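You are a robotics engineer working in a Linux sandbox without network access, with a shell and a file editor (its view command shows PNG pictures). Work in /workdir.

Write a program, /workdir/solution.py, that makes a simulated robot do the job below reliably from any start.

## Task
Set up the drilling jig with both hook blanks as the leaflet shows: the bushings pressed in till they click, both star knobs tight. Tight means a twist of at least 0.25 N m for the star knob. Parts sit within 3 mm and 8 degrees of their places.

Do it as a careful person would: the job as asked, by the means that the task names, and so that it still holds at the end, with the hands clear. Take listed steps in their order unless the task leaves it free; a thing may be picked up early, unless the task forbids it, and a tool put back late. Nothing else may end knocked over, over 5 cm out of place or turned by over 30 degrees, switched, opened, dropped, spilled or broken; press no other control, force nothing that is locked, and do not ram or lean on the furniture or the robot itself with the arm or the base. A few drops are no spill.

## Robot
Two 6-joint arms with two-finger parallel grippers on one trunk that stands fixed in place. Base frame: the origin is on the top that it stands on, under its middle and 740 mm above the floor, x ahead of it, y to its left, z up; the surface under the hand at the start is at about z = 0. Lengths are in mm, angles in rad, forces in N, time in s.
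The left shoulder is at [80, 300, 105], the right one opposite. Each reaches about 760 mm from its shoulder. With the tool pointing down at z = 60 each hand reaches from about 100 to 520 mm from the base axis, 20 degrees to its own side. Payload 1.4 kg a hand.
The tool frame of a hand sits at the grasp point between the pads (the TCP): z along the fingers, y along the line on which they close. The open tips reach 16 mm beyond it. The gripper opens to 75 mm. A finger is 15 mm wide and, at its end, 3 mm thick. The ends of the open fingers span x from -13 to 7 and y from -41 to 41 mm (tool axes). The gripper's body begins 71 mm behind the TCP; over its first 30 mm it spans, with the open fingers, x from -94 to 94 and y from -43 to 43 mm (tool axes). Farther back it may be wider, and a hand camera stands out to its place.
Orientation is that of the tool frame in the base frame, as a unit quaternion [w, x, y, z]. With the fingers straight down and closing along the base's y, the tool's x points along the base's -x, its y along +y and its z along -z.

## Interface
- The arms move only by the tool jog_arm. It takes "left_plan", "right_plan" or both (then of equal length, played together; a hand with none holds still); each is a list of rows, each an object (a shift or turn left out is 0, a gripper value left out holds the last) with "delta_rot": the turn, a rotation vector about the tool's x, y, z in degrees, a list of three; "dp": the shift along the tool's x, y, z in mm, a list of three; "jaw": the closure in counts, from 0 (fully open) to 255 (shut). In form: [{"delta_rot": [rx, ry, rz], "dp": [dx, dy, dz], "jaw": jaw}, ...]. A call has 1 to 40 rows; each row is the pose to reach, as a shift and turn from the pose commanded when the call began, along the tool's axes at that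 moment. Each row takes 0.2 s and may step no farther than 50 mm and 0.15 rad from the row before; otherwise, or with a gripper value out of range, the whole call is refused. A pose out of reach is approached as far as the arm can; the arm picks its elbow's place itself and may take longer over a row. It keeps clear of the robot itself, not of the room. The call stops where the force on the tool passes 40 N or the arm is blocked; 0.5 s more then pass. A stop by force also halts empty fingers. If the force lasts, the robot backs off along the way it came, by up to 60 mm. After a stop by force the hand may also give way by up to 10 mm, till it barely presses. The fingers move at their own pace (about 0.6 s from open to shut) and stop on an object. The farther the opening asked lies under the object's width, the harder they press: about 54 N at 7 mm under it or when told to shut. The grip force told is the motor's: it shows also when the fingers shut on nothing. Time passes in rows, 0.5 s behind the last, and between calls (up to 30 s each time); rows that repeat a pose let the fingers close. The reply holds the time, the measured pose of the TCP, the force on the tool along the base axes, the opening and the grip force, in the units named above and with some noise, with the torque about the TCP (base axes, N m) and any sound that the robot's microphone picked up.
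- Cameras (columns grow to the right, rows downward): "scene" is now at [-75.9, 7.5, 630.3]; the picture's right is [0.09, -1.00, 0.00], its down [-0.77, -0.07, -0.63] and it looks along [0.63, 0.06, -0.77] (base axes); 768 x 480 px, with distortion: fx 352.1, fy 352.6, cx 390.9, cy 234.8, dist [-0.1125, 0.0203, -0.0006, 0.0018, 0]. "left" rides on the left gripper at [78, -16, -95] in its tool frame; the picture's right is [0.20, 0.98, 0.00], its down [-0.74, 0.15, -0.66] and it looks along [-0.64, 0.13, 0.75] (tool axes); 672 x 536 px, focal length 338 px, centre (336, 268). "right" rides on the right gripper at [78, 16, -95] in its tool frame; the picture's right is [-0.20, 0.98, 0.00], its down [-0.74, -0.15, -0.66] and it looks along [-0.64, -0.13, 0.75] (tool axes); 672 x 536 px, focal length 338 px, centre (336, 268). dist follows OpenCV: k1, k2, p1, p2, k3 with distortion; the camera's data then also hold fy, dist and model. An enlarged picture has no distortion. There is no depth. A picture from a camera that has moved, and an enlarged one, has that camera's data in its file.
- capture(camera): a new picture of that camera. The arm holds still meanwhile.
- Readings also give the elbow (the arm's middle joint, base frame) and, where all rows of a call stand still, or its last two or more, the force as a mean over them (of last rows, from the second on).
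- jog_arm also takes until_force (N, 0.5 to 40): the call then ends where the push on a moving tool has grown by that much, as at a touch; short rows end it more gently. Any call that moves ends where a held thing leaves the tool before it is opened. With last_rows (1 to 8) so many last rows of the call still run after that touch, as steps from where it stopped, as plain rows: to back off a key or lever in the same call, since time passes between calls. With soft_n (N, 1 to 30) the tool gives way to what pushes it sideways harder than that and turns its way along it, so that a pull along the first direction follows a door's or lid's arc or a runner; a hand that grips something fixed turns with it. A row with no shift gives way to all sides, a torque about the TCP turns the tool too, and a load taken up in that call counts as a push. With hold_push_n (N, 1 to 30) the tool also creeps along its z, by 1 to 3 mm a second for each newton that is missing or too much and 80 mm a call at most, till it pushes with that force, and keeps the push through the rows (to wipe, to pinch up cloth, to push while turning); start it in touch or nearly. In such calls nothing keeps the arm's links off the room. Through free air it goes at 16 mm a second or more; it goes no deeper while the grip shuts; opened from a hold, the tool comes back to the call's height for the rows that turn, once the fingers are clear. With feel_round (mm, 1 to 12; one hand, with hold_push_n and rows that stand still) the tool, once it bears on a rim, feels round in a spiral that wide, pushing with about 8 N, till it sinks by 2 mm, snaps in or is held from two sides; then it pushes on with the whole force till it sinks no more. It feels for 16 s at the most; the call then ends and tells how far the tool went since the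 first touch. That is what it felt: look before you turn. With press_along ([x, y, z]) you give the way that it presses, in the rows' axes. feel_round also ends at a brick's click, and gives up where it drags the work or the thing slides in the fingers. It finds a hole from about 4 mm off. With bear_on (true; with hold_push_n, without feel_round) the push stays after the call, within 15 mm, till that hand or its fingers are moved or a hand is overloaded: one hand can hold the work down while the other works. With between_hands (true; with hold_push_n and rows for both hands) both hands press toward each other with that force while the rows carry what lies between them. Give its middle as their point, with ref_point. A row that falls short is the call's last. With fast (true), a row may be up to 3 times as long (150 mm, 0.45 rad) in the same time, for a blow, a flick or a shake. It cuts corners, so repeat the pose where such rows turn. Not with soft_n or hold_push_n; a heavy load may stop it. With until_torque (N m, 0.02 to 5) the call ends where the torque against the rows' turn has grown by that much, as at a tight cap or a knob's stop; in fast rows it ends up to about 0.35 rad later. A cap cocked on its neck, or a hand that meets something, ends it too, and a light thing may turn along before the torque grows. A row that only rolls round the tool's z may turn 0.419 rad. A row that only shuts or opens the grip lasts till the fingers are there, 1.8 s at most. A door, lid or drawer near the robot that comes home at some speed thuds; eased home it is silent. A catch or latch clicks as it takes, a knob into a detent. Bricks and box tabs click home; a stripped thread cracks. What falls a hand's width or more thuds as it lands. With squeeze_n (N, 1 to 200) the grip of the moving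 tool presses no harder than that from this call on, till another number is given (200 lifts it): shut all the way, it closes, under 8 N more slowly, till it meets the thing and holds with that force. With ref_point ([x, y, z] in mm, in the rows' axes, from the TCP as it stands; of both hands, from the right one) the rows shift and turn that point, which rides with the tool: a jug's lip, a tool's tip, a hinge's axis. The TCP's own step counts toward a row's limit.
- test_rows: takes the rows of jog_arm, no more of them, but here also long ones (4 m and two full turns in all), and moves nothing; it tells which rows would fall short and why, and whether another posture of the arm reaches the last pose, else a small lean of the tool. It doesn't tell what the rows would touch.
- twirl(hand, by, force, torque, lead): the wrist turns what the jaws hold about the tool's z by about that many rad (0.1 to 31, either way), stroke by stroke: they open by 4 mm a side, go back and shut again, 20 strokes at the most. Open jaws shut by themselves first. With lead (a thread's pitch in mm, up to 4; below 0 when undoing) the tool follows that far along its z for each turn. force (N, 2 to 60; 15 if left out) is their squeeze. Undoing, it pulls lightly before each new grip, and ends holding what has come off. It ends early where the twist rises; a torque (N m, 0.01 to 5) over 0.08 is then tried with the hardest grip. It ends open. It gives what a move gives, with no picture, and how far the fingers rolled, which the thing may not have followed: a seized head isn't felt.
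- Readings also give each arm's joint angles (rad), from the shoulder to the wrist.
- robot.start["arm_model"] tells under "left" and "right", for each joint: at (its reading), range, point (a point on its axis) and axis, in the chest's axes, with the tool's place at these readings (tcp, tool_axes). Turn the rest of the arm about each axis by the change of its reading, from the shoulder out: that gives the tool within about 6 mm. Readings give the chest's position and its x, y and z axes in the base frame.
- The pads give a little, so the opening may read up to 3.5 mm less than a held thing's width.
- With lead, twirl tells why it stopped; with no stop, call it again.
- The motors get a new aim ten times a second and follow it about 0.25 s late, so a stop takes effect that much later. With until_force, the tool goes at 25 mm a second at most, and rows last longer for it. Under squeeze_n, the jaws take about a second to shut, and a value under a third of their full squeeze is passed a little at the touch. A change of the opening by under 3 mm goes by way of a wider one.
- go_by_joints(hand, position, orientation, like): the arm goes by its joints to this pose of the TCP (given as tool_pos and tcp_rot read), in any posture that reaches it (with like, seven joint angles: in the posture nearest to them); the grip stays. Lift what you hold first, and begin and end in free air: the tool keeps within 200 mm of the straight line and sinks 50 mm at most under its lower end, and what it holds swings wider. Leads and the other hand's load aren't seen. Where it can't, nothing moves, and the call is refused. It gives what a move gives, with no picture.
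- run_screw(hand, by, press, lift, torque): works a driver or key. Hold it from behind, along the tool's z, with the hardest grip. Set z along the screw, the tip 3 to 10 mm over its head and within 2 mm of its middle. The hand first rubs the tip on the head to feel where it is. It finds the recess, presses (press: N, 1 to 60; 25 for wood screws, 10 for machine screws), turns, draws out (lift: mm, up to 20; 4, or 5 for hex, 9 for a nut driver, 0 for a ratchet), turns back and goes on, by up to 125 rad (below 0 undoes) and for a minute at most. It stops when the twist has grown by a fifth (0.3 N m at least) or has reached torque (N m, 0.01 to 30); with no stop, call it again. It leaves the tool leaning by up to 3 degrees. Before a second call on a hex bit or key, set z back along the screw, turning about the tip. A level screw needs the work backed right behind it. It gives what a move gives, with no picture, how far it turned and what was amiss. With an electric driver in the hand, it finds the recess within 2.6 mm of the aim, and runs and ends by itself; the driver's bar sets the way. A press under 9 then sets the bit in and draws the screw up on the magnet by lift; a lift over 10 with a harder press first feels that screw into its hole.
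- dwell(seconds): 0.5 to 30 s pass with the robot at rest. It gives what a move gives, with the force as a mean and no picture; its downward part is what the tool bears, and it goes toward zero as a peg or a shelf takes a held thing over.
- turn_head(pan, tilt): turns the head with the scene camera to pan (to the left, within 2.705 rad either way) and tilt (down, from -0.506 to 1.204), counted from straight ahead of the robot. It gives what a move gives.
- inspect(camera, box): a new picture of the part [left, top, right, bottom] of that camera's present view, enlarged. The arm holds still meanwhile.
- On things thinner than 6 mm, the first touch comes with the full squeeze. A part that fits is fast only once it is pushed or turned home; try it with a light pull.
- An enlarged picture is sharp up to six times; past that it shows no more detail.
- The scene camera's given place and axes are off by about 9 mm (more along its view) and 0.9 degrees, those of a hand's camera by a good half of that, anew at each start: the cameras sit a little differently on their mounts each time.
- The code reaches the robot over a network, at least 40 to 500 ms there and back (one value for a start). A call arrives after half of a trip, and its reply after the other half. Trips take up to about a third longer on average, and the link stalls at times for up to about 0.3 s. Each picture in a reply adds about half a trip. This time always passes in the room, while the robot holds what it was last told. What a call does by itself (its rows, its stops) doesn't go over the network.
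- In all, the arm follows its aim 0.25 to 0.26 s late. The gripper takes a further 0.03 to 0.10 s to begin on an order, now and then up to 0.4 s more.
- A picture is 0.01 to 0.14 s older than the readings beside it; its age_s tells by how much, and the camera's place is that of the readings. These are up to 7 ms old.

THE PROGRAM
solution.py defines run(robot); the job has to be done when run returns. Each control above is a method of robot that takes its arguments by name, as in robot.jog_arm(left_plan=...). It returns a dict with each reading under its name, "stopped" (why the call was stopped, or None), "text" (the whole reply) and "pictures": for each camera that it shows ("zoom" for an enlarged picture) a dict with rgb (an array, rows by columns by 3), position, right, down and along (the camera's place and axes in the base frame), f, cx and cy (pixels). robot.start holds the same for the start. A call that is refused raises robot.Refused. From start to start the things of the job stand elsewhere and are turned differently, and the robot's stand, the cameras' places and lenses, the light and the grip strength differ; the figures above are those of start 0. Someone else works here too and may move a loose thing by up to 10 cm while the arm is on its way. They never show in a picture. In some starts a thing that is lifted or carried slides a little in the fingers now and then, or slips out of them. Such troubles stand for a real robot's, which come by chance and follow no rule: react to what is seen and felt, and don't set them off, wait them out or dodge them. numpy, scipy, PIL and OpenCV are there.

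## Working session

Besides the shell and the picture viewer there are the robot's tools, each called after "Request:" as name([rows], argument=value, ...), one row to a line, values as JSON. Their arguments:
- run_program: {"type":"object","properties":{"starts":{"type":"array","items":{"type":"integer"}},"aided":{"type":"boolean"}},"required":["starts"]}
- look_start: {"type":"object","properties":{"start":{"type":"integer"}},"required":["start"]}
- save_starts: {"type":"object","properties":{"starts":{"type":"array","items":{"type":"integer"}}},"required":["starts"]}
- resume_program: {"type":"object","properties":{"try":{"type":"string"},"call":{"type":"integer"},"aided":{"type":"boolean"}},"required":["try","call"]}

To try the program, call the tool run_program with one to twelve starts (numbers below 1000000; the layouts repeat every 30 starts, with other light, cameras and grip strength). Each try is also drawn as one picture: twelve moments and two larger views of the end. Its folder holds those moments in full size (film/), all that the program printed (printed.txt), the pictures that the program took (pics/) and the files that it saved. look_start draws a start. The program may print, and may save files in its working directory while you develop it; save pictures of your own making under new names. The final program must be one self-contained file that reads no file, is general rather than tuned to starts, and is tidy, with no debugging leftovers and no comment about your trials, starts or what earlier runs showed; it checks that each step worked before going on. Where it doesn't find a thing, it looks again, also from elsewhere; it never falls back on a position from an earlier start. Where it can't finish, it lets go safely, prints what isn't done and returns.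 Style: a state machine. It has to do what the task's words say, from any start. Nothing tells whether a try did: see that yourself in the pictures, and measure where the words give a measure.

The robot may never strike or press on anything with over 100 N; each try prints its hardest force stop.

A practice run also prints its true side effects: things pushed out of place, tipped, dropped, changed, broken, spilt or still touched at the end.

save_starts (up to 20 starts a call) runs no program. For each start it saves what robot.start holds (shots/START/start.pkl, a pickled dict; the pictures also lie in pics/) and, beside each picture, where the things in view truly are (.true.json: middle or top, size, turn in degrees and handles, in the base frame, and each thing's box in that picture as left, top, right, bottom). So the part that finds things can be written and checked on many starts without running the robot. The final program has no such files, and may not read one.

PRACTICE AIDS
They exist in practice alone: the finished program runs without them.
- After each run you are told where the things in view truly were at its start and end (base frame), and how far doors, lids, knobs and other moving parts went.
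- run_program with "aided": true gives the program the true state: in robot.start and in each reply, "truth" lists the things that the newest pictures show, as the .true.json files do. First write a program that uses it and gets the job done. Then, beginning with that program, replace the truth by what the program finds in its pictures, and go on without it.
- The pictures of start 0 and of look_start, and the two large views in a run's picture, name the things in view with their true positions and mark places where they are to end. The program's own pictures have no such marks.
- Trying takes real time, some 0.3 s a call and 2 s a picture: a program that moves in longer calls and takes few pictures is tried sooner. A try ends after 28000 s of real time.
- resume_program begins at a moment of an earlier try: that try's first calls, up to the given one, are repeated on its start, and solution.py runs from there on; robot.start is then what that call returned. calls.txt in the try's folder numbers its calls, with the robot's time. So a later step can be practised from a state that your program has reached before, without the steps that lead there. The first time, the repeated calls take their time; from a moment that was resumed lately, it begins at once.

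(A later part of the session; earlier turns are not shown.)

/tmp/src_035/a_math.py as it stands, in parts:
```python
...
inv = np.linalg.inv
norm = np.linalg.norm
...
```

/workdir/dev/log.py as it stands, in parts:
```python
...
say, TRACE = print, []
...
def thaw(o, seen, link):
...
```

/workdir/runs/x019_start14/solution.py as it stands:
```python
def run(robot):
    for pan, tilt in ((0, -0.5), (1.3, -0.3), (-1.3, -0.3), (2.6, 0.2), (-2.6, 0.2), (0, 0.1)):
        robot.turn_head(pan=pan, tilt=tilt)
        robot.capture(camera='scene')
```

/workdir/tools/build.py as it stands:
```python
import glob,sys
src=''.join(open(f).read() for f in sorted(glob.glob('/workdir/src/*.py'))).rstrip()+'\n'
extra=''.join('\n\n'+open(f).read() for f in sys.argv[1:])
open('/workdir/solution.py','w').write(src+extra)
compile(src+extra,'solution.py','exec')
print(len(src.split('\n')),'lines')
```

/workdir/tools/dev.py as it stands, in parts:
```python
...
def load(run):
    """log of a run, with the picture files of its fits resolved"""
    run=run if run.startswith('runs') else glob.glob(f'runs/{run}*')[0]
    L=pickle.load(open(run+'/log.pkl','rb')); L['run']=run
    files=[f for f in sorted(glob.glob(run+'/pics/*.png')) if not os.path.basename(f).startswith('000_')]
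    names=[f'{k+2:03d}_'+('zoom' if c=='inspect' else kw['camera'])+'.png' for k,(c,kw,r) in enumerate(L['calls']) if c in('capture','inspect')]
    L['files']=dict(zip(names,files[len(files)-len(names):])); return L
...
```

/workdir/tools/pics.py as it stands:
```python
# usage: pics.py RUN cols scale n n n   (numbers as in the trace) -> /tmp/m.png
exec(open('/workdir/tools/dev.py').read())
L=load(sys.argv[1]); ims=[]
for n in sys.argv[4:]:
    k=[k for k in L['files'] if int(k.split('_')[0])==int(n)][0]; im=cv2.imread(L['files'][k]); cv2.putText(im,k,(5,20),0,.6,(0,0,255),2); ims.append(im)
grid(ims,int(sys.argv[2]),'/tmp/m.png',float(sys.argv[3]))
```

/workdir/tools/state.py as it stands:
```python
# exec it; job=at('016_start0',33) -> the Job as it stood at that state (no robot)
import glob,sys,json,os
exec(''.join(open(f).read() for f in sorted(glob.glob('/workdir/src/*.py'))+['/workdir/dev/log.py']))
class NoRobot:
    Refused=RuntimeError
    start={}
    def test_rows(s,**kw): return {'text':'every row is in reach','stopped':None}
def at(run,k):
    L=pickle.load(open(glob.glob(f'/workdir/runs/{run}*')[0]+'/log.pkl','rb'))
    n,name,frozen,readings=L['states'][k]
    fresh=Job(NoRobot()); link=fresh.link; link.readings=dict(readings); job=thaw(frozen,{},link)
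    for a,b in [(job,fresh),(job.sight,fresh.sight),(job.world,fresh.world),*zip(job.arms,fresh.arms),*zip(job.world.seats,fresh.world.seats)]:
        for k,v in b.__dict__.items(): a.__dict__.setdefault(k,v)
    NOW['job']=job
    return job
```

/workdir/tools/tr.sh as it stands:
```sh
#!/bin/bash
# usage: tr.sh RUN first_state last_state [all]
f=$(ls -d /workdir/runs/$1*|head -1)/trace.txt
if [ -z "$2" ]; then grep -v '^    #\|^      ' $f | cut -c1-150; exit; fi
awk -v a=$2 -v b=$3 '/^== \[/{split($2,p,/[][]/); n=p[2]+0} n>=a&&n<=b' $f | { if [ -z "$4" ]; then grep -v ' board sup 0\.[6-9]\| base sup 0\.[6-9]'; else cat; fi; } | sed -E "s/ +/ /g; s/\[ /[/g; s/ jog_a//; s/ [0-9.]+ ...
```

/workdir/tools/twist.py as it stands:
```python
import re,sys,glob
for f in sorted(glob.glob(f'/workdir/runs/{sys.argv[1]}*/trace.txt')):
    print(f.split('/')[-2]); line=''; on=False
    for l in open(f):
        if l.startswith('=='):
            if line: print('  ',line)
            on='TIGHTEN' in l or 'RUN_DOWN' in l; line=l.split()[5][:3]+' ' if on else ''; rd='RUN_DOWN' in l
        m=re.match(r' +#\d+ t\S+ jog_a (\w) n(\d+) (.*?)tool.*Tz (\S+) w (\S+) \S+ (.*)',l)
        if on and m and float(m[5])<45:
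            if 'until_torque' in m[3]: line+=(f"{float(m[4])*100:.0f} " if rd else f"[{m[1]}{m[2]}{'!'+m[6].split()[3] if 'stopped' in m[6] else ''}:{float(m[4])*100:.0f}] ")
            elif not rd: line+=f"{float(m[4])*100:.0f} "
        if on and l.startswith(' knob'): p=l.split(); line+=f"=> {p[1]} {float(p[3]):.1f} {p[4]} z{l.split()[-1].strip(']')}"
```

```bash
cd /workdir; cat > tools/seq.sh <<'EOF'
#!/bin/bash
# usage: seq.sh RUN -> short state sequence of every start
for d in /workdir/runs/$1_start*; do echo "== ${d##*start}: $(grep '^== \[' $d/trace.txt | awk '{s=$6; if (s=="GRASP") {s="G"; if ($0 ~ /\(0, -8, 0\) 0/) s="Gweb"}; print s}' | tr '\n' ' ' | sed 's/CHOOSE //g; s/APPROACH/A/g; s/CARRY/C/g; s/INSERT/I/g; s/CHECK/K/g; s/SURVEY/S/g; s/EXAMINE/E/g; s/RECOVER/R/g; s/SET_DOWN/D/g; s/RUN_DOWN/W/g; s/TIGHTEN/T/g; s/ //g') $(grep -c BUG $d/trace.txt | sed 's/^0$//')"; grep DROP $d/trace.txt; done
EOF
bash tools/seq.sh 037; grep -h "left the tool" runs/037_start1{52,63}/trace.txt | cut -c1-200; bash tools/tr.sh 037_start163 7 16 | grep -v find | cut -c1-170
```

```text
== 150: ORIENTSAGCIKFINISH 
== 152: ORIENTSAGRSAGCDAGCIKFINISH 
 DROP nest plate [144.71   0.24  41.93]
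== 153: ORIENTSAGCIKFINISH 
== 156: ORIENTSAGCIKFINISH 
== 163: ORIENTSAGSAEEDRAGSAGRSAGCRSAGCIKFINISH 
 DROP nest plate [140.57   1.94  41.91]
== 164: ORIENTSAGSEEDRAGRSEDRAGSAGwebCDAGCIKFINISH 
 DROP nest plate [139.45  57.68  41.9 ]
== 165: ORIENTSAGCIKFINISH 
== 168: ORIENTSAGCRSAKFINISH 
    #30 t85.7 jog_a r n14  tool [145.54   3.51  99.65] F [-0.3, -0.5, 1.8] Tz 0.0 w 0.0 29.2 stopped in row 14 (right hand): the held thing left the tool; the commanded pose is now the measured one st
carry: the right arm was stopped: stopped in row 14 (right hand): the held thing left the tool; the commanded pose is now the measured one
    #68 t190.1 jog_a l n3  tool [119.51  11.71  59.53] F [1.4, 0.2, -0.9] Tz -0.03 w 0.0 32.6 stopped in row 3 (left hand): the held thing left the tool; the commanded pose is now the measured one sto
grasp: the left arm was stopped: stopped in row 3 (left hand): the held thing left the tool; the commanded pose is now the measured one
    #85 t235.0 jog_a r n6  tool [ 19.87  -1.42 126.18] F [-3.5, -2.6, -1.0] Tz -0.02 w 0.0 34.0 stopped in row 6 (right hand): the held thing left the tool; the commanded pose is now the measured one 
carry: the right arm was stopped: stopped in row 6 (right hand): the held thing left the tool; the commanded pose is now the measured one
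== [7] call 39 t83 APPROACH nest plate left lean 15 skew 0 pinch (-2, 0, 0) 1 SEAT
 #40 t108.7 l n20 tool [143.24 3.98 113.24] F [-3.6, 2.8, -2.2] Tz 0.02 w 65.0 0.1 
 misfit [133.2 4.6]
== [8] call 41 t109 EXAMINE nest plate 
 #42 t113.7 l n7 tool [96.14 36.28 113.43] F [3.1, -2.8, 1.1] Tz -0.02 w 75.0 0.0 
== [9] call 43 t114 CHOOSE nest plate 
== [10] call 43 t114 EXAMINE nest plate 
 #44 t120.6 l n19 tool [-19.96 298.45 701.01] F [0.2, -1.0, 2.0] Tz 0.02 w 75.0 0.1 
 #45 t125.1 r n19 tool [95.63 -37.83 117.58] F [-4.6, -2.8, -1.8] Tz 0.04 w 75.0 0.1 
== [11] call 46 t125 DRAG nest plate 
 #47 t131.9 r n19 tool [-36.66 -290.07 720.91] F [0.3, 1.2, 1.8] Tz -0.01 w 75.0 0.0 
 #48 t138.0 l n27 tool [148.24 -5.68 104.59] F [1.1, 0.3, 1.9] Tz 0.0 w 0.0 39.5 
 #49 t138.8 l n1 tool [135.89 -10.57 85.32] F [0.8, -0.7, 1.4] Tz 0.03 w 0.0 39.6 
 #51 t140.3 l n4 tool [133.71 -4. 55.97] F [1.9, -3.7, 1.6] Tz -0.01 w 0.0 39.2 
 #52 t141.1 l n1 tool [135.48 -4.98 58.91] F [3.3, -3.6, 0.9] Tz 0.01 w 0.0 39.3 
 #53 t143.2 l n8 {hp4} tool [136.69 -6.17 42.96] F [0.7, 0.2, 1.0] Tz -0.03 w 0.0 39.7 
 #54 t146.8 l n15 {hp4} tool [130.55 10.57 36. ] F [3.4, -5.7, 5.1] Tz 0.05 w 0.0 39.9 
 #55 t148.2 l n4 tool [123.07 19.83 64.74] F [-0.5, 0.0, -1.5] Tz 0.03 w 0.0 39.5 
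== [12] call 55 t148 SURVEY nest plate 
 #56 t154.4 l n28 tool [13.32 293.97 685.7 ] F [0.0, -0.8, -1.4] Tz 0.03 w 75.0 0.0 
 #57 t155.2 l n1 tool [-12.36 299.63 703.52] F [-0.2, 0.1, -0.5] Tz 0.01 w 75.0 0.0 
== [13] call 60 t155 CHOOSE nest plate 
== [14] call 60 t155 APPROACH nest plate left lean 8 skew 0 pinch (-2, 0, 0) 1 SEAT
 #61 t180.2 l n22 tool [123.91 9.15 84.22] F [-5.0, 3.6, -1.7] Tz 0.03 w 65.0 0.0 
 misfit [104.6 -18. ]
== [15] call 62 t180 GRASP nest plate left lean 8 skew 0 pinch (-2, 0, 0) 1 SEAT
 #63 t184.2 l n2 tool [117.88 13.89 42.45] F [6.0, -3.5, 0.6] Tz -0.02 w 65.0 0.1 
 fit852 065 nest plate 0 sup 0.92 n321 [0.28 -0.76 -1.44] [-0.5 0.1 -0.05]
 #65 t185.2 l n1 tool [121.95 12.96 45.53] F [3.8, -3.5, 0.2] Tz 0.01 w 65.0 0.1 
 #66 t186.5 l n3 {until_force: 14} tool [119.55 13.43 28.55] F [4.3, -3.1, 1.2] Tz -0.02 w 65.0 0.1 
 #67 t187.9 l n1 tool [120.54 12.18 30.37] F [-0.5, -0.8, -0.1] Tz -0.03 w 51.0 58.0 
 #68 t190.1 l n3 tool [119.51 11.71 59.53] F [1.4, 0.2, -0.9] Tz -0.03 w 0.0 32.6 stopped in row 3 (left hand): the held thing left the tool
grasp: the left arm was stopped: stopped in row 3 (left hand): the held thing left the tool
== [16] call 68 t190 RECOVER nest plate 
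 #69 t191.1 l n1 tool [119.61 11.71 59.53] F [-0.5, 0.1, 0.0] Tz 0.01 w 30.0 0.0 
 #70 t192.4 l n4 tool [119.81 10.91 84.29] F [-4.7, 3.7, -1.7] Tz 0.01 w 30.0 0.0 
```

```bash
cd /workdir; python tools/build.py dev/log.py; rm -rf /tmp/src_038; cp -r src /tmp/src_038
```

```text
2317 lines
```

Request:
run_program(starts=[180,181,182,183,186,189,190,193,194,196,198,201])

```text
start 180: the program ran to its end; ended at 906 s after 423 calls; force stops 0; side effects: none; picture: runs/038_start180/film.png
truly, at the start (base frame, mm): red nest plate middle [308.0, 248.0, 23.0], turned 0.0 degrees; guide bar middle [308.0, -132.0, 24.0], turned 0.0 degrees; hook blank middle [148.0, 134.0, 16.0], turned -14.0 degrees; hook blank middle [379.0, 426.0, 10.0], turned -16.0 degrees; drill bushing middle [318.0, -278.0, 20.0], turned 8.0 degrees; star knob middle [158.0, -303.0, 13.0], turned 145.0 degrees; drill bushing middle [415.0, 9.0, 20.0], turned -135.0 degrees; star knob middle [426.0, -50.0, 24.0], turned -115.0 degrees; jig base middle [323.0, 48.0, 41.0], turned -90.0 degrees; jig build board middle [308.0, 48.0, 11.0], turned -90.0 degrees; drilling jig leaflet middle [577.0, 6.0, 133.0], turned -88.0 degrees
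truly, at the end (base frame, mm): red nest plate middle [326.0, 48.0, 33.0], turned -91.0 degrees; guide bar middle [319.0, 48.0, 53.0], turned 89.0 degrees; hook blank middle [325.0, 6.0, 38.0], turned -91.0 degrees; hook blank middle [326.0, 92.0, 38.0], turned -90.0 degrees; drill bushing middle [319.0, 91.0, 58.0], turned -141.0 degrees; star knob middle [317.0, -50.0, 70.0], turned 70.0 degrees; drill bushing middle [318.0, 5.0, 58.0], turned -144.0 degrees; star knob middle [319.0, 146.0, 70.0], turned -126.0 degrees
The jig is set up.

start 181: the program ran to its end; ended at 791 s after 414 calls; force stops 0; side effects: none; picture: runs/038_start181/film.png
truly, at the start (base frame, mm): red nest plate middle [358.0, 248.0, 23.0], turned 0.0 degrees; guide bar middle [358.0, -132.0, 24.0], turned 0.0 degrees; hook blank middle [404.0, 429.0, 10.0], turned 66.0 degrees; hook blank middle [444.0, 322.0, 21.0], turned 16.0 degrees; drill bushing middle [215.0, -322.0, 9.0], turned -46.0 degrees; star knob middle [195.0, -126.0, 13.0], turned -27.0 degrees; drill bushing middle [475.0, -324.0, 9.0], turned 14.0 degrees; star knob middle [210.0, -49.0, 16.0], turned -69.0 degrees; jig base middle [373.0, 48.0, 41.0], turned -90.0 degrees; jig build board middle [358.0, 48.0, 11.0], turned -90.0 degrees; drilling jig leaflet middle [623.0, 36.0, 133.0], turned -90.0 degrees
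truly, at the end (base frame, mm): red nest plate middle [376.0, 49.0, 33.0], turned -91.0 degrees; guide bar middle [369.0, 48.0, 53.0], turned 89.0 degrees; hook blank middle [376.0, 93.0, 38.0], turned -90.0 degrees; hook blank middle [375.0, 6.0, 38.0], turned -91.0 degrees; drill bushing middle [368.0, 5.0, 58.0], turned 149.0 degrees; star knob middle [367.0, -49.0, 70.0], turned -80.0 degrees; drill bushing middle [369.0, 91.0, 58.0], turned 85.0 degrees; star knob middle [369.0, 147.0, 70.0], turned 161.0 degrees
The jig is set up.

start 182: the program ran to its end; ended at 849 s after 445 calls; force stops 0; side effects: none; picture: runs/038_start182/film.png
truly, at the start (base frame, mm): red nest plate middle [258.0, 98.0, 23.0], turned 0.0 degrees; guide bar middle [258.0, -282.0, 24.0], turned 0.0 degrees; hook blank middle [217.0, 269.0, 10.0], turned -8.0 degrees; hook blank middle [380.0, -13.0, 21.0], turned -125.0 degrees; drill bushing middle [367.0, -133.0, 20.0], turned 62.0 degrees; star knob middle [215.0, -476.0, 19.0], turned 3.0 degrees; drill bushing middle [164.0, -232.0, 20.0], turned 177.0 degrees; star knob middle [322.0, -465.0, 13.0], turned 59.0 degrees; drilling jig leaflet middle [528.0, -102.0, 133.0], turned -90.0 degrees; jig base middle [273.0, -102.0, 41.0], turned -90.0 degrees; jig build board middle [258.0, -102.0, 11.0], turned -90.0 degrees
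truly, at the end (base frame, mm): red nest plate middle [276.0, -101.0, 33.0], turned -91.0 degrees; guide bar middle [268.0, -102.0, 53.0], turned 89.0 degrees; hook blank middle [276.0, -58.0, 38.0], turned -91.0 degrees; hook blank middle [275.0, -144.0, 38.0], turned -90.0 degrees; drill bushing middle [268.0, -145.0, 58.0], turned 35.0 degrees; star knob middle [267.0, -199.0, 70.0], turned 175.0 degrees; drill bushing middle [269.0, -59.0, 58.0], turned 144.0 degrees; star knob middle [269.0, -3.0, 70.0], turned 90.0 degrees
The jig is set up.

start 183: the program ran to its end; ended at 878 s after 418 calls; force stops 0; side effects: none; picture: runs/038_start183/film.png
truly, at the start (base frame, mm): red nest plate middle [308.0, 198.0, 23.0], turned 0.0 degrees; guide bar middle [308.0, -182.0, 24.0], turned 0.0 degrees; hook blank middle [156.0, 192.0, 15.0], turned -87.0 degrees; hook blank middle [337.0, 305.0, 21.0], turned -77.0 degrees; drill bushing middle [143.0, -244.0, 9.0], turned -121.0 degrees; star knob middle [247.0, -253.0, 24.0], turned 150.0 degrees; drill bushing middle [424.0, 46.0, 20.0], turned -10.0 degrees; star knob middle [328.0, -335.0, 24.0], turned -132.0 degrees; drilling jig leaflet middle [572.0, -119.0, 133.0], turned -89.0 degrees; jig base middle [323.0, -2.0, 41.0], turned -90.0 degrees; jig build board middle [308.0, -2.0, 11.0], turned -90.0 degrees
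truly, at the end (base frame, mm): red nest plate middle [326.0, -2.0, 33.0], turned -91.0 degrees; guide bar middle [318.0, -1.0, 53.0], turned 89.0 degrees; hook blank middle [325.0, -45.0, 38.0], turned -91.0 degrees; hook blank middle [327.0, 42.0, 38.0], turned -91.0 degrees; drill bushing middle [319.0, 42.0, 58.0], turned 61.0 degrees; star knob middle [319.0, 97.0, 70.0], turned 34.0 degrees; drill bushing middle [317.0, -44.0, 58.0], turned -14.0 degrees; star knob middle [317.0, -99.0, 70.0], turned -26.0 degrees
The jig is set up.

start 186: the program ran to its end; ended at 882 s after 467 calls; force stops 0; side effects: none; picture: runs/038_start186/film.png
truly, at the start (base frame, mm): red nest plate middle [308.0, 148.0, 23.0], turned 0.0 degrees; guide bar middle [308.0, -232.0, 24.0], turned 0.0 degrees; hook blank middle [463.0, 280.0, 10.0], turned -84.0 degrees; hook blank middle [387.0, 298.0, 18.0], turned 114.0 degrees; drill bushing middle [158.0, -225.0, 9.0], turned -7.0 degrees; drill bushing middle [449.0, -187.0, 9.0], turned -20.0 degrees; star knob middle [302.0, -438.0, 13.0], turned -56.0 degrees; jig base middle [323.0, -52.0, 41.0], turned -90.0 degrees; jig build board middle [308.0, -52.0, 11.0], turned -90.0 degrees; drilling jig leaflet middle [578.0, -52.0, 133.0], turned -90.0 degrees
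truly, at the end (base frame, mm): red nest plate middle [326.0, -52.0, 33.0], turned -91.0 degrees; guide bar middle [319.0, -51.0, 53.0], turned 89.0 degrees; hook blank middle [325.0, -95.0, 38.0], turned -91.0 degrees; hook blank middle [327.0, -10.0, 38.0], turned -91.0 degrees; drill bushing middle [319.0, -8.0, 58.0], turned 140.0 degrees; star knob middle [319.0, 46.0, 70.0], turned 89.0 degrees; drill bushing middle [318.0, -94.0, 58.0], turned -80.0 degrees; star knob middle [316.0, -150.0, 70.0], turned -42.0 degrees
carry: the right arm was stopped: stopped in row 9 (right hand): the held thing left the tool; the commanded p / The jig is set up.

start 189: the program ran to its end; ended at 1142 s after 542 calls; force stops 0; side effects: none; picture: runs/038_start189/film.png
truly, at the start (base frame, mm): red nest plate middle [358.0, 198.0, 23.0], turned 0.0 degrees; guide bar middle [358.0, -182.0, 24.0], turned 0.0 degrees; hook blank middle [196.0, 52.0, 15.0], turned 16.0 degrees; hook blank middle [389.0, 319.0, 21.0], turned -86.0 degrees; drill bushing middle [513.0, 0.0, 12.0], turned -141.0 degrees; star knob middle [450.0, -388.0, 13.0], turned -42.0 degrees; drill bushing middle [237.0, -139.0, 20.0], turned 0.0 degrees; star knob middle [226.0, -377.0, 20.0], turned 178.0 degrees; jig base middle [373.0, -2.0, 41.0], turned -90.0 degrees; jig build board middle [358.0, -2.0, 11.0], turned -90.0 degrees; drilling jig leaflet middle [620.0, -9.0, 133.0], turned -91.0 degrees
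truly, at the end (base frame, mm): red nest plate middle [376.0, -1.0, 33.0], turned -90.0 degrees; guide bar middle [369.0, -1.0, 53.0], turned 89.0 degrees; hook blank middle [376.0, -43.0, 38.0], turned -90.0 degrees; hook blank middle [376.0, 43.0, 38.0], turned -91.0 degrees; drill bushing middle [368.0, -44.0, 58.0], turned -78.0 degrees; star knob middle [367.0, -99.0, 70.0], turned -34.0 degrees; drill bushing middle [369.0, 42.0, 58.0], turned 28.0 degrees; star knob middle [369.0, 97.0, 70.0], turned -44.0 degrees
grasp: the drill bushing is not seen in the fingers / approach: the drill bushing is not where it was seen / The jig is set up.

start 190: the program ran to its end; ended at 812 s after 392 calls; force stops 0; side effects: none; picture: runs/038_start190/film.png
truly, at the start (base frame, mm): red nest plate middle [358.0, 148.0, 23.0], turned 0.0 degrees; guide bar middle [358.0, -232.0, 24.0], turned 0.0 degrees; hook blank middle [249.0, 73.0, 21.0], turned 32.0 degrees; hook blank middle [276.0, -11.0, 21.0], turned -93.0 degrees; drill bushing middle [211.0, -163.0, 9.0], turned -176.0 degrees; star knob middle [233.0, -340.0, 24.0], turned 45.0 degrees; drill bushing middle [269.0, -83.0, 20.0], turned 97.0 degrees; jig base middle [373.0, -52.0, 41.0], turned -90.0 degrees; jig build board middle [358.0, -52.0, 11.0], turned -90.0 degrees; drilling jig leaflet middle [614.0, -73.0, 133.0], turned -88.0 degrees
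truly, at the end (base frame, mm): red nest plate middle [376.0, -51.0, 33.0], turned -91.0 degrees; guide bar middle [368.0, -51.0, 53.0], turned 89.0 degrees; hook blank middle [376.0, -8.0, 38.0], turned -91.0 degrees; hook blank middle [376.0, -95.0, 38.0], turned -91.0 degrees; drill bushing middle [369.0, -8.0, 58.0], turned 92.0 degrees; star knob middle [369.0, 46.0, 70.0], turned 150.0 degrees; drill bushing middle [367.0, -94.0, 58.0], turned 82.0 degrees; star knob middle [367.0, -150.0, 70.0], turned -110.0 degrees
The jig is set up.

start 193: the program ran to its end; ended at 586 s after 234 calls; force stops 0; side effects: none; picture: runs/038_start193/film.png
truly, at the start (base frame, mm): red nest plate middle [308.0, 198.0, 23.0], turned 0.0 degrees; guide bar middle [308.0, -182.0, 24.0], turned 0.0 degrees; hook blank middle [154.0, 240.0, 10.0], turned -104.0 degrees; hook blank middle [414.0, 354.0, 16.0], turned -34.0 degrees; drill bushing middle [469.0, -329.0, 9.0], turned -45.0 degrees; star knob middle [188.0, -329.0, 24.0], turned 137.0 degrees; drill bushing middle [429.0, 41.0, 20.0], turned 100.0 degrees; star knob middle [212.0, -48.0, 24.0], turned -55.0 degrees; drilling jig leaflet middle [568.0, -67.0, 133.0], turned -94.0 degrees; jig base middle [323.0, -2.0, 41.0], turned -90.0 degrees; jig build board middle [308.0, -2.0, 11.0], turned -90.0 degrees
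truly, at the end (base frame, mm): red nest plate middle [325.0, -2.0, 33.0], turned -90.0 degrees; guide bar middle [308.0, -182.0, 24.0], turned 0.0 degrees; hook blank middle [123.0, 306.0, 10.0], turned -104.0 degrees; hook blank middle [325.0, 41.0, 39.0], turned -90.0 degrees; drill bushing middle [469.0, -329.0, 9.0], turned -45.0 degrees; star knob middle [188.0, -329.0, 24.0], turned 137.0 degrees; drill bushing middle [429.0, 41.0, 20.0], turned 100.0 degrees; star knob middle [212.0, -48.0, 24.0], turned -55.0 degrees
approach: the hook blank is not where it was seen / approach: the hook blank is not where it was seen / approach: the hook blank is not where it was seen / drag: the hook blank cannot be drawn clear / drag: the hook blank cannot be drawn clear / drag: the hook blank cannot be drawn clear / examine: the right arm was stopped: it fell short / drag: the hook blank cannot be drawn clear / drag: the hook blank cannot be drawn clear / drag: the hook blank cannot be drawn clear / drag: the hook blank cannot be drawn clear / Not done: the right blank is not in place; the guide bar is not in place; the left bushing is not in place; th

start 194: the program ran to its end; ended at 1011 s after 470 calls; force stops 0; side effects: none; picture: runs/038_start194/film.png
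truly, at the start (base frame, mm): red nest plate middle [258.0, 98.0, 23.0], turned 0.0 degrees; guide bar middle [258.0, -282.0, 24.0], turned 0.0 degrees; hook blank middle [134.0, -41.0, 21.0], turned 92.0 degrees; hook blank middle [229.0, 231.0, 21.0], turned -172.0 degrees; drill bushing middle [279.0, -434.0, 20.0], turned -104.0 degrees; drill bushing middle [369.0, -124.0, 20.0], turned 80.0 degrees; star knob middle [248.0, -385.0, 24.0], turned 179.0 degrees; jig base middle [273.0, -102.0, 41.0], turned -90.0 degrees; jig build board middle [258.0, -102.0, 11.0], turned -90.0 degrees
truly, at the end (base frame, mm): red nest plate middle [277.0, -101.0, 33.0], turned -91.0 degrees; guide bar middle [269.0, -101.0, 53.0], turned 89.0 degrees; hook blank middle [276.0, -145.0, 38.0], turned -91.0 degrees; hook blank middle [277.0, -58.0, 38.0], turned -91.0 degrees; drill bushing middle [269.0, -58.0, 58.0], turned -29.0 degrees; star knob middle [266.0, -199.0, 70.0], turned 106.0 degrees; drill bushing middle [268.0, -144.0, 58.0], turned 43.0 degrees; star knob middle [269.0, -3.0, 70.0], turned 16.0 degrees
The jig is set up.

start 196: the program ran to its end; ended at 919 s after 474 calls; force stops 0; side effects: none; picture: runs/038_start196/film.png
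truly, at the start (base frame, mm): red nest plate middle [358.0, 148.0, 23.0], turned 0.0 degrees; guide bar middle [358.0, -232.0, 24.0], turned 0.0 degrees; hook blank middle [511.0, 285.0, 20.0], turned 100.0 degrees; hook blank middle [378.0, 335.0, 10.0], turned 43.0 degrees; drill bushing middle [290.0, -306.0, 20.0], turned -131.0 degrees; star knob middle [505.0, -411.0, 13.0], turned -166.0 degrees; drill bushing middle [519.0, -102.0, 9.0], turned 54.0 degrees; star knob middle [242.0, -176.0, 24.0], turned 65.0 degrees; jig base middle [373.0, -52.0, 41.0], turned -90.0 degrees; jig build board middle [358.0, -52.0, 11.0], turned -90.0 degrees; drilling jig leaflet middle [625.0, -68.0, 133.0], turned -89.0 degrees
truly, at the end (base frame, mm): red nest plate middle [376.0, -51.0, 33.0], turned -91.0 degrees; guide bar middle [368.0, -51.0, 53.0], turned 89.0 degrees; hook blank middle [375.0, -94.0, 38.0], turned -91.0 degrees; hook blank middle [376.0, -8.0, 38.0], turned -91.0 degrees; drill bushing middle [367.0, -94.0, 58.0], turned -107.0 degrees; star knob middle [367.0, -150.0, 70.0], turned -171.0 degrees; drill bushing middle [369.0, -8.0, 58.0], turned -74.0 degrees; star knob middle [369.0, 46.0, 70.0], turned 108.0 degrees
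The jig is set up.

start 198: the program ran to its end; ended at 826 s after 439 calls; force stops 0; side effects: none; picture: runs/038_start198/film.png
truly, at the start (base frame, mm): red nest plate middle [258.0, 148.0, 23.0], turned 0.0 degrees; guide bar middle [258.0, -232.0, 24.0], turned 0.0 degrees; hook blank middle [374.0, 301.0, 18.0], turned -101.0 degrees; hook blank middle [294.0, 273.0, 21.0], turned -139.0 degrees; drill bushing middle [332.0, -402.0, 10.0], turned 10.0 degrees; star knob middle [160.0, -315.0, 24.0], turned -130.0 degrees; drill bushing middle [367.0, -424.0, 9.0], turned -99.0 degrees; star knob middle [271.0, -372.0, 24.0], turned -136.0 degrees; drilling jig leaflet middle [513.0, 30.0, 133.0], turned -89.0 degrees; jig base middle [273.0, -52.0, 41.0], turned -90.0 degrees; jig build board middle [258.0, -52.0, 11.0], turned -90.0 degrees
truly, at the end (base frame, mm): red nest plate middle [275.0, -51.0, 33.0], turned -91.0 degrees; guide bar middle [268.0, -51.0, 53.0], turned 89.0 degrees; hook blank middle [276.0, -8.0, 38.0], turned -91.0 degrees; hook blank middle [274.0, -94.0, 38.0], turned -91.0 degrees; drill bushing middle [267.0, -94.0, 58.0], turned -36.0 degrees; star knob middle [269.0, 47.0, 70.0], turned -127.0 degrees; drill bushing middle [269.0, -8.0, 58.0], turned -112.0 degrees; star knob middle [266.0, -149.0, 70.0], turned -144.0 degrees
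The jig is set up.

start 201: the program ran to its end; ended at 923 s after 435 calls; force stops 0; side effects: none; picture: runs/038_start201/film.png
truly, at the start (base frame, mm): red nest plate middle [308.0, 298.0, 23.0], turned 0.0 degrees; guide bar middle [308.0, -82.0, 24.0], turned 0.0 degrees; hook blank middle [189.0, 150.0, 21.0], turned 93.0 degrees; hook blank middle [434.0, 470.0, 16.0], turned -139.0 degrees; drill bushing middle [155.0, -194.0, 9.0], turned -7.0 degrees; star knob middle [477.0, 13.0, 23.0], turned -96.0 degrees; drill bushing middle [255.0, -211.0, 20.0], turned 90.0 degrees; star knob middle [144.0, 30.0, 13.0], turned 42.0 degrees; jig base middle [323.0, 98.0, 41.0], turned -90.0 degrees; jig build board middle [308.0, 98.0, 11.0], turned -90.0 degrees; drilling jig leaflet middle [578.0, 98.0, 133.0], turned -90.0 degrees
truly, at the end (base frame, mm): red nest plate middle [326.0, 99.0, 33.0], turned -91.0 degrees; guide bar middle [318.0, 99.0, 53.0], turned -91.0 degrees; hook blank middle [326.0, 56.0, 38.0], turned -91.0 degrees; hook blank middle [327.0, 142.0, 38.0], turned -90.0 degrees; drill bushing middle [318.0, 56.0, 58.0], turned 141.0 degrees; star knob middle [317.0, 0.0, 70.0], turned -180.0 degrees; drill bushing middle [319.0, 142.0, 58.0], turned -90.0 degrees; star knob middle [319.0, 196.0, 70.0], turned 67.0 degrees
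The jig is set up.
```

```bash
cd /workdir; bash tools/seq.sh 038; python tools/twist.py 038 2>&1 | tail -14; bash tools/tr.sh 038_start193 8 40 | grep -v "find.*\(plate\|bar\|bushing\|knob\)" | cut -c1-190 | head -120
```

```text
== 180: ORIENTSAGCIKAGCIKAGCIKAAGCIKAGCIKAAGCIKAGCIKWSEARCHAAGCIKWTTTTFINISH 
== 181: ORIENTSAGCIKAGCIKAGCIKAGCIKAGCIKAAGCIKPRESSKAGCIKWAGCIKWTTTTFINISH 
== 182: ORIENTSAGCIKAGCIKAGCIKAGCIKAGCIKAGCIKPRESSKAGCIKWAGCDAGCDAGCIKWTTTTFINISH 
== 183: ORIENTSAGCIKAGCIKAGCIKAGCIKAGCIKAGCIKAGCIKWAGCIKWTTTTFINISH 
== 186: ORIENTSAGCIKAAGCIKAGCIKAGCIKAGCIKAGCIKPRESSKAGCIKWAGCRSAGCDAGCDAGCIKWTTTTFINISH 
== 189: ORIENTSAGCIKAGCIKAGCIKAGCIKAGRCDAAAAAGCDARSAGCDAGCIKAGCIKAGCDAGAGAGAGAGCDAGCIKWAGCIKWTTTTFINISH 
== 190: ORIENTSAGCIKAGCIKAGCIKAGCIKAGCIKAGCIKAGCIKWAGCIKWTTTTFINISH 
== 193: ORIENTSAGCIKAGCIKARSARSARSSEARCHEEDRAGRSEDRAGRSEDRAGRSERSSEARCHEDRAGRSEDRAGRSEDRAGRSEDRAGRSGIVE_UPFINISH 
== 194: ORIENTSAGCIKAGCDAGCIKAGCIKAGCIKAGCIKAGCIKAGCIKWSEARCHAAAGCDAGCDAGCIKWTTTTFINISH 
== 196: ORIENTSAGCIKAGCIKEAAAAGCDAGCDAGCIKAGCIKAGAGCDAGCIKAGCIKAGCIKWAGCIKWTTTTFINISH 
== 198: ORIENTSAGCIIKAGCIKAGCDAGCIKAGCIKAGCIKAGCIKAAGCIKWAGCIKWTTTTFINISH 
== 201: ORIENTSAGCIKAGCIKAGCDAGCIKAGCIKAGCIKAGCIKAGCIKWAGCDAAGCIKWTTTTFINISH 
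038_start198
   RUN 6 5 4 2 9 6 8 4 8 7 7 3 4 8 2 10 5 => left 32.2 False z73.06
   RUN 7 8 8 7 8 -5 8 12 8 5 7 6 11 11 7 3 => right 32.2 False z72.03
   TIG 1 [r40:7] [r23:12] -3 [r40!10:3] 26 40 42 40 42 51 50 52 53 35 -9 [r40!3:-13] 10 36 39 40 45 52 78 => right 5.0 True z71.25
   TIG 0 [r40:14] [r18:22] 12 [r40!30:2] 18 32 60 => left 5.6 True z70.76
   TIG 0 [r40!3:-7] 13 56 => right 0.0 True z72.54
   TIG 
038_start201
   RUN 8 8 8 9 6 5 5 6 8 8 8 5 8 3 8 8 7 => left 32.2 False z71.62
   RUN 8 6 7 7 9 4 5 5 8 1 5 6 7 11 10 5 9 => right 32.2 False z72.29
   TIG 6 [l40:4] [l20:7] 1 [l40!11:-1] 26 36 43 56 => right 4.7 True z71.19
   TIG 2 [l40:14] [l20:16] 4 [l40!6:4] 45 59 => left 4.1 True z70.71
   TIG 8 [l40!3:12] 32 60 => right 0.0 True z71.91
   TIG 
== [8] call 44 t107 CHOOSE nest plate 
== [9] call 44 t107 APPROACH left blank left lean 11 skew 0 pinch (-6, -8, 4.5) 1 SEAT
 #45 t110.8 l n10 tool [96.99 357.36 98.31] F [-3.1, -0.5, 0.5] Tz 0.01 w 37.2 0.1 
 find16 047 hook blank blank 0.6s | 0.79 [106.1 356.9 15.7] t18 y-34
 find17 048 hook blank blank 0.8s | 0.78 [105.9 357.1 15.8] t18 y-34
 misfit [364.4 -11. ]
== [10] call 47 t111 GRASP left blank left lean 11 skew 0 pinch (-6, -8, 4.5) 1 SEAT
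 #48 t114.4 l n2 tool [100.04 366.3 65.68] F [0.4, -0.4, 2.0] Tz 0.0 w 37.2 0.1 
 fit277 050 hook blank 1 sup 0.86 n193 [-0.26 2.15 0.15] [-0.22 -0.03 0.19]
 #50 t116.8 l n5 {until_force: 14} tool [97.03 362.54 32.36] F [-0.3, 0.1, 0.9] Tz -0.06 w 37.2 0.0 
 #51 t117.9 l n1 tool [96.53 361.64 31.24] F [-2.2, 1.2, 0.3] Tz 0.0 w 23.0 57.9 
 #52 t119.2 l n3 tool [102.24 368.34 62.27] F [-2.0, -1.3, -1.1] Tz 0.04 w 23.0 58.2 
 fit278 054 hook blank 1 sup 0.86 n99 [-2.36 0.96 0.39] [1.07 -0.19 -0.47]
 fit279 054 hook blank 1 sup 0.85 n101 [0. 0.04 0.02] [0.01 -0.01 -0.1 ]
== [11] call 53 t119 CARRY left blank 
 #54 t122.8 l n11 tool [6.83 51.76 78.43] F [-1.9, 2.6, -0.9] Tz -0.01 w 22.8 58.3 
 #55 t123.9 l n2 tool [9.87 51.11 68.27] F [0.0, 0.7, 1.5] Tz -0.03 w 22.8 58.3 
== [12] call 55 t124 INSERT left blank 
 #56 t128.4 l n19 tool [10.18 50.84 66.65] F [-0.6, 1.2, -0.5] Tz 0.0 w 22.8 58.2 
 fit282 058 nest plate 0 sup 0.82 n213 [-0.05 -0.95 0. ] [-0. -0. 0.14]
 fit283 059 hook blank 1 sup 0.88 n101 [0.08 -0.12 -0.32] [-0.27 0.21 0.32]
 #59 t133.9 l n19 {hp1.5} tool [10.1 50.86 59.52] F [0.7, -1.1, 1.8] Tz 0.04 w 22.8 57.7 
 fit285 061 hook blank 1 sup 0.71 n48 [-0.08 0.03 0.04] [-0.11 0.14 0.18]
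 misfit [0.6 5.9]
 #61 t140.2 l n25 {hp1.5} tool [10.55 49.85 54.67] F [-0.2, -0.2, 2.2] Tz 0.04 w 22.8 58.3 
 fit287 063 hook blank 1 sup 0.70 n44 [-0.14 -0.02 -0.02] [-0. -0.19 0.1 ]
 misfit [1.6 1.2]
 #63 t144.0 l n13 {hp4} tool [10.65 49.95 54.28] F [-0.9, 2.0, 3.4] Tz 0.02 w 22.8 58.0 
 misfit [1.7 0.6]
 fit289 065 hook blank 1 sup 0.67 n42 [-0.04 -0.04 0.03] [-0.01 -0.01 0.12]
 misfit [1.6 1.2]
 #65 t146.0 l n1 tool [12.53 49.75 54.44] F [1.9, -1.9, 6.1] Tz 0.02 w 36.7 0.0 
 #66 t147.3 l n3 tool [10.69 51.48 71.64] F [0.8, 0.4, -1.1] Tz -0.04 w 37.0 0.1 
 #67 t148.2 l n1 tool [11.12 51.38 91.95] F [0.4, -0.3, -2.2] Tz 0.0 w 37.0 0.1 
== [13] call 67 t148 CHECK left blank 
 fit292 069 nest plate 0 sup 0.79 n286 [-0.57 -0.15 0. ] [-0. 0. -0.18]
 fit293 070 hook blank 1 sup 0.80 n196 [0.24 0.65 0.2 ] [0.27 0.32 -0.11]
 misfit [0.9 0.5]
 misfit [0.9 0.5]
== [14] call 69 t148 CHOOSE left blank 
== [15] call 69 t148 APPROACH right blank left lean -15 skew 0 pinch (25, 0, 4.5) 1 GROUND
 #70 test every row is in reach ... every row is in reach
 #71 test every row is in reach ... every row is in reach
 #72 t155.2 l n6 tool [-162.34 214.34 87.03] F [0.1, 0.6, -0.1] Tz 0.02 w 52.8 0.0 
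 find18 074 hook blank blank 0.7s | 0.56 [-179.2 294. 9.3] t0 y-102
 find19 075 hook blank blank 0.5s | 0.22 [-182.9 305.4 23.7] t8 y-107
 fit309 075 hook blank 0 sup 0.06 n68 [3.85 -0.31 -0.23] [0.91 3.8 4.92]
approach: the hook blank is not where it was seen
== [16] call 74 t155 RECOVER right blank 
 #75 t158.4 l n1 tool [-162.08 214.17 87.36] F [1.0, -0.8, 0.0] Tz -0.06 w 64.8 0.1 
 #76 t159.9 l n4 tool [-162.79 213.45 111.16] F [-0.3, -0.4, -0.8] Tz -0.03 w 64.8 0.1 
== [17] call 76 t160 SURVEY right blank 
 #77 test every row is in reach ... every row is in reach
 #78 t165.9 l n25 tool [-12.56 297.65 702.14] F [-0.2, -1.2, -0.8] Tz 0.02 w 74.9 0.0 
 find20 080 hook blank blank
 find21 081 hook blank blank 1.2s | 0.45 [-86.1 -175.7 31.3] t84 y0 | 0.32 [-75.7 -174.4 36.5] t93 y-176
 find22 082 hook blank blank 0.9s | 0.34 [-81.7 -176.7 28.5] t85 y2 | 0.34 [-75.4 -174.4 36.8] t93 y-175
 find23 083 hook blank blank 0.7s | 0.44 [-75. -176.1 30. ] t86 y1
== [18] call 82 t166 CHOOSE right blank 
== [19] call 82 t166 APPROACH right blank right lean -31 skew 0 pinch (0, -4.5, 0) 0 GROUND
 #83 t193.6 r n25 tool [-83.43 -170.14 113.96] F [0.8, 1.2, 1.2] Tz -0.02 w 74.9 0.0 
 find33 085 hook blank blank 0.7s | 0.51 [-27.3 -91.9 34.6] t0 y-90
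 find34 086 hook blank blank
 fit465 086 hook blank 0 sup 0.51 n195 [2.27 2.15 -1.66] [2.61 -4.62 1.48]
approach: the hook blank is not where it was seen
== [20] call 85 t194 RECOVER right blank 
 #86 t196.3 r n1 tool [-82.73 -169.28 113.21] F [0.4, 0.2, 1.7] Tz -0.01 w 74.9 0.1 
== [21] call 86 t196 SURVEY right blank 
 #87 t201.9 r n24 tool [-41.2 -286.52 718.98] F [-0.2, -0.8, -0.9] Tz 0.01 w 74.9 0.0 
 find35 089 hook blank blank
 find36 090 hook blank blank 1.0s | 0.47 [-85.8 -175.7 31.1] t84 y0 | 0.34 [-75.4 -174.5 36.2] t93 y-176
 find37 091 hook blank blank 0.9s | 0.44 [-87.3 -175.6 31.8] t96 y-179 | 0.32 [-75. -174.5 36.3] t93 y-176
 find38 092 hook blank blank 0.6s | 0.44 [-75. -176.1 30. ] t86 y1
== [22] call 91 t202 CHOOSE right blank 
== [23] call 91 t202 APPROACH right blank left lean 39 skew 0 pinch (0, -4.5, 0) 0 GROUND
 #92 t226.3 l n21 tool [-82.46 -169.45 117.06] F [-1.8, 4.0, -2.4] Tz 0.01 w 74.9 0.0 
 find48 094 hook blank blank
 find49 095 hook blank blank
 fit620 095 hook blank 0 sup 0.19 n143 [0.66 -0.92 -0.25] [-3.16 -2.36 -1.4 ]
approach: the hook blank is not where it was seen
== [24] call 94 t226 RECOVER right blank 
 #95 t228.3 l n1 tool [-85.19 -166.23 112.13] F [-1.9, 1.6, -0.5] Tz 0.06 w 74.9 0.0 
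== [25] call 95 t228 SURVEY right blank 
 #96 t233.3 l n21 tool [-8.12 299.33 701.18] F [0.3, 0.1, -1.9] Tz -0.01 w 74.9 0.1 
 find50 098 hook blank blank
 find51 099 hook blank blank 1.0s | 0.43 [-81.6 -176.5 28.8] t84 y2 | 0.32 [-75.3 -174.4 36.4] t93 y-176
 find52 100 hook blank blank 0.7s | 0.38 [-80.1 -176.8 27.5] t84 y3 | 0.33 [-75.3 -174.4 36.7] t92 y-175
 find53 101 hook blank blank 0.6s | 0.43 [-74.9 -176.1 30. ] t86 y1
 find54 102 hook blank blank 0.6s | 0.42 [-74.9 -176.1 30. ] t86 y1
 find55 103 hook blank blank 0.7s | 0.41 [-78.9 -174.4 35.5] t94 y-177
 find56 104 hook blank blank 0.7s | 0.41 [-77.6 -174.9 33.7] t94 y-178
== [26] call 103 t233 CHOOSE right blank 
== [27] call 103 t233 SEARCH right blank 
 #104 t254.8 r n20 tool [-89.93 -408.86 189.73] F [1.9, 0.9, 1.9] Tz -0.02 w 74.9 0.1 
 find66 106 hook blank blank 2.4s | 0.40 [-2.1 -122.1 36.2] t171 y165 | 0.26 [264.4 -283.3 33.6] t95 y-85 | 0.22 [199.6 -290.7 45.2] t114 y-11
 find67 107 hook blank blank 1.0s | 0.17 [-9.9 -135.9 47.5] t163 y162
 find68 108 hook blank blank
 find69 109 hook blank blank
 #109 t265.1 r n20 tool [-93.29 -407.47 189.45] F [0.5, 1.0, -2.1] Tz 0.02 w 74.9 0.1 
 fit821 111 board sup 0.00 n0 [0. 0. 0.] [0. 0. 0.]
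 find70 111 hook blank blank
 #111 t270.7 r n22 tool [-84.89 -249.45 184.54] F [1.2, -0.7, -0.4] Tz -0.01 w 74.9 0.1 
 #112 t272.8 r n7 tool [-91.35 -188.58 190.27] F [-0.9, -1.0, -2.0] Tz -0.07 w 74.9 0.0 
 find71 114 hook blank blank 0.5s | 0.88 [-182.6 290.7 17.6] t0 y-105
== [28] call 113 t273 CHOOSE right blank 
== [29] call 113 t273 EXAMINE right blank 
 #114 test every row is in reach ... every row is in reach
 #115 t280.6 r n11 tool [-146.86 221.95 96.04] F [-0.9, -4.2, -1.5] Tz 0.04 w 74.9 0.1 
 find72 117 hook blank blank 0.6s | 0.88 [-180.9 297.1 15.1] t0 y-104
 find73 118 hook blank blank 0.9s | 0.79 [-181.4 296.6 14.3] t0 y-103
== [30] call 117 t281 CHOOSE right blank 
== [31] call 117 t281 EXAMINE right blank 
 #118 test every row is in reach ... every row is in reach
 #119 t288.5 r n6 tool [-181. 222.01 95.17] F [0.4, -0.6, 1.2] Tz 0.06 w 74.9 0.0 
 find74 121 hook blank blank 1.0s | 0.92 [-187.6 276.9 24.4] t0 y-105 | 0.49 [-187.7 272.1 26.1] t0 y-104
 find75 122 hook blank blank 0.7s | 0.76 [-187.6 276.2 24.9] t0 y-104
== [32] call 121 t288 DRAG right blank 
drag: the hook blank cannot be drawn clear
== [33] call 121 t288 RECOVER right blank 
 #122 t293.0 r n1 tool [-180.6 219.73 94.06] F [-0.2, -1.0, 1.4] Tz 0.0 w 74.9 0.1 
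```

```bash
cd /workdir; cat > /tmp/moved.py <<'EOF'
exec(open('/workdir/tools/state.py').read().split("if __name__")[0])
n=0
for d in sorted(glob.glob('/workdir/runs/02[57]_*')+glob.glob('/workdir/runs/03[3568]_*')):
    try: L=pickle.load(open(d+'/log.pkl','rb'))
    except Exception as e: continue
    n+=1; S=L['states']
    for k,(c,name,fr,rd) in enumerate(S[:-1]):
        if name!='APPROACH': continue
        try: a,b=thaw(fr,{},None),thaw(S[k+1][2],{},None)
        except Exception as e: break
        B=inv(a.world.things['post'].pose); p,q=(B@a.part.pose)[:3,3],(B@b.part.pose)[:3,3]
        if norm((p-q)[:2])>22: say(d[14:],k,a.seat.name,p.round(),q.round(),(q-p)[:2].round(),round(norm((p-q)[:2])),S[k-2][1],S[k+1][1])
say(n)
EOF
OMP_NUM_THREADS=1 timeout 550 python /tmp/moved.py
```

```text
033_start23 44 left knob [282.  47.  23.] [270. -39.  23.] [-11. -86.] 86 APPROACH APPROACH
033_start24 22 right blank [504. 388.   9.] [515. 468.   9.] [11. 80.] 81 EXAMINE APPROACH
033_start27 17 left blank [260. 168.  20.] [287. 113.  20.] [ 27. -55.] 62 APPROACH APPROACH
033_start28 48 right bushing [ 380. -223.   20.] [ 323. -244.   20.] [-56. -20.] 60 APPROACH APPROACH
033_start62 29 guide bar [ 345. -118.   59.] [ 350. -188.   25.] [  5. -70.] 70 APPROACH EXAMINE
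033_start62 51 guide bar [ 342. -157.   45.] [ 350. -188.   25.] [  8. -31.] 32 GRASP EXAMINE
033_start63 15 right blank [156. 192.  15.] [111. 162.   9.] [-46. -31.] 55 CHECK APPROACH
035_start108 138 right knob [ 357. -325.   36.] [ 357. -357.   23.] [  0. -31.] 31 SET_DOWN APPROACH
035_start116 145 right knob [360. 121.  33.] [375.  88.  23.] [ 15. -33.] 36 SET_DOWN APPROACH
035_start91 172 right knob [258. -62.  32.] [277. -92.  24.] [ 19. -31.] 36 SET_DOWN APPROACH
035_start96 100 right bushing [ 157. -225.    9.] [ 116. -145.    9.] [-42.  80.] 90 APPROACH APPROACH
038_start189 42 left bushing [256. -56.  23.] [261. -19.  20.] [ 6. 37.] 38 SET_DOWN RECOVER
038_start193 15 right blank [155. 240.   9.] [129. 292.   9.] [-26.  52.] 58 CHECK RECOVER
038_start193 19 right blank [ 222. -178.   31.] [281. -94.  35.] [59. 84.] 102 SURVEY RECOVER
038_start201 57 right knob [ 409. -175.   33.] [ 414. -144.   24.] [ 4. 30.] 31 SET_DOWN APPROACH
56
```

```bash
cd /workdir; python tools/pics.py 038_start193 2 0.8 74 75 117 118 >/dev/null; cp /tmp/m.png /tmp/m1.png
```

```text
(no output)
```

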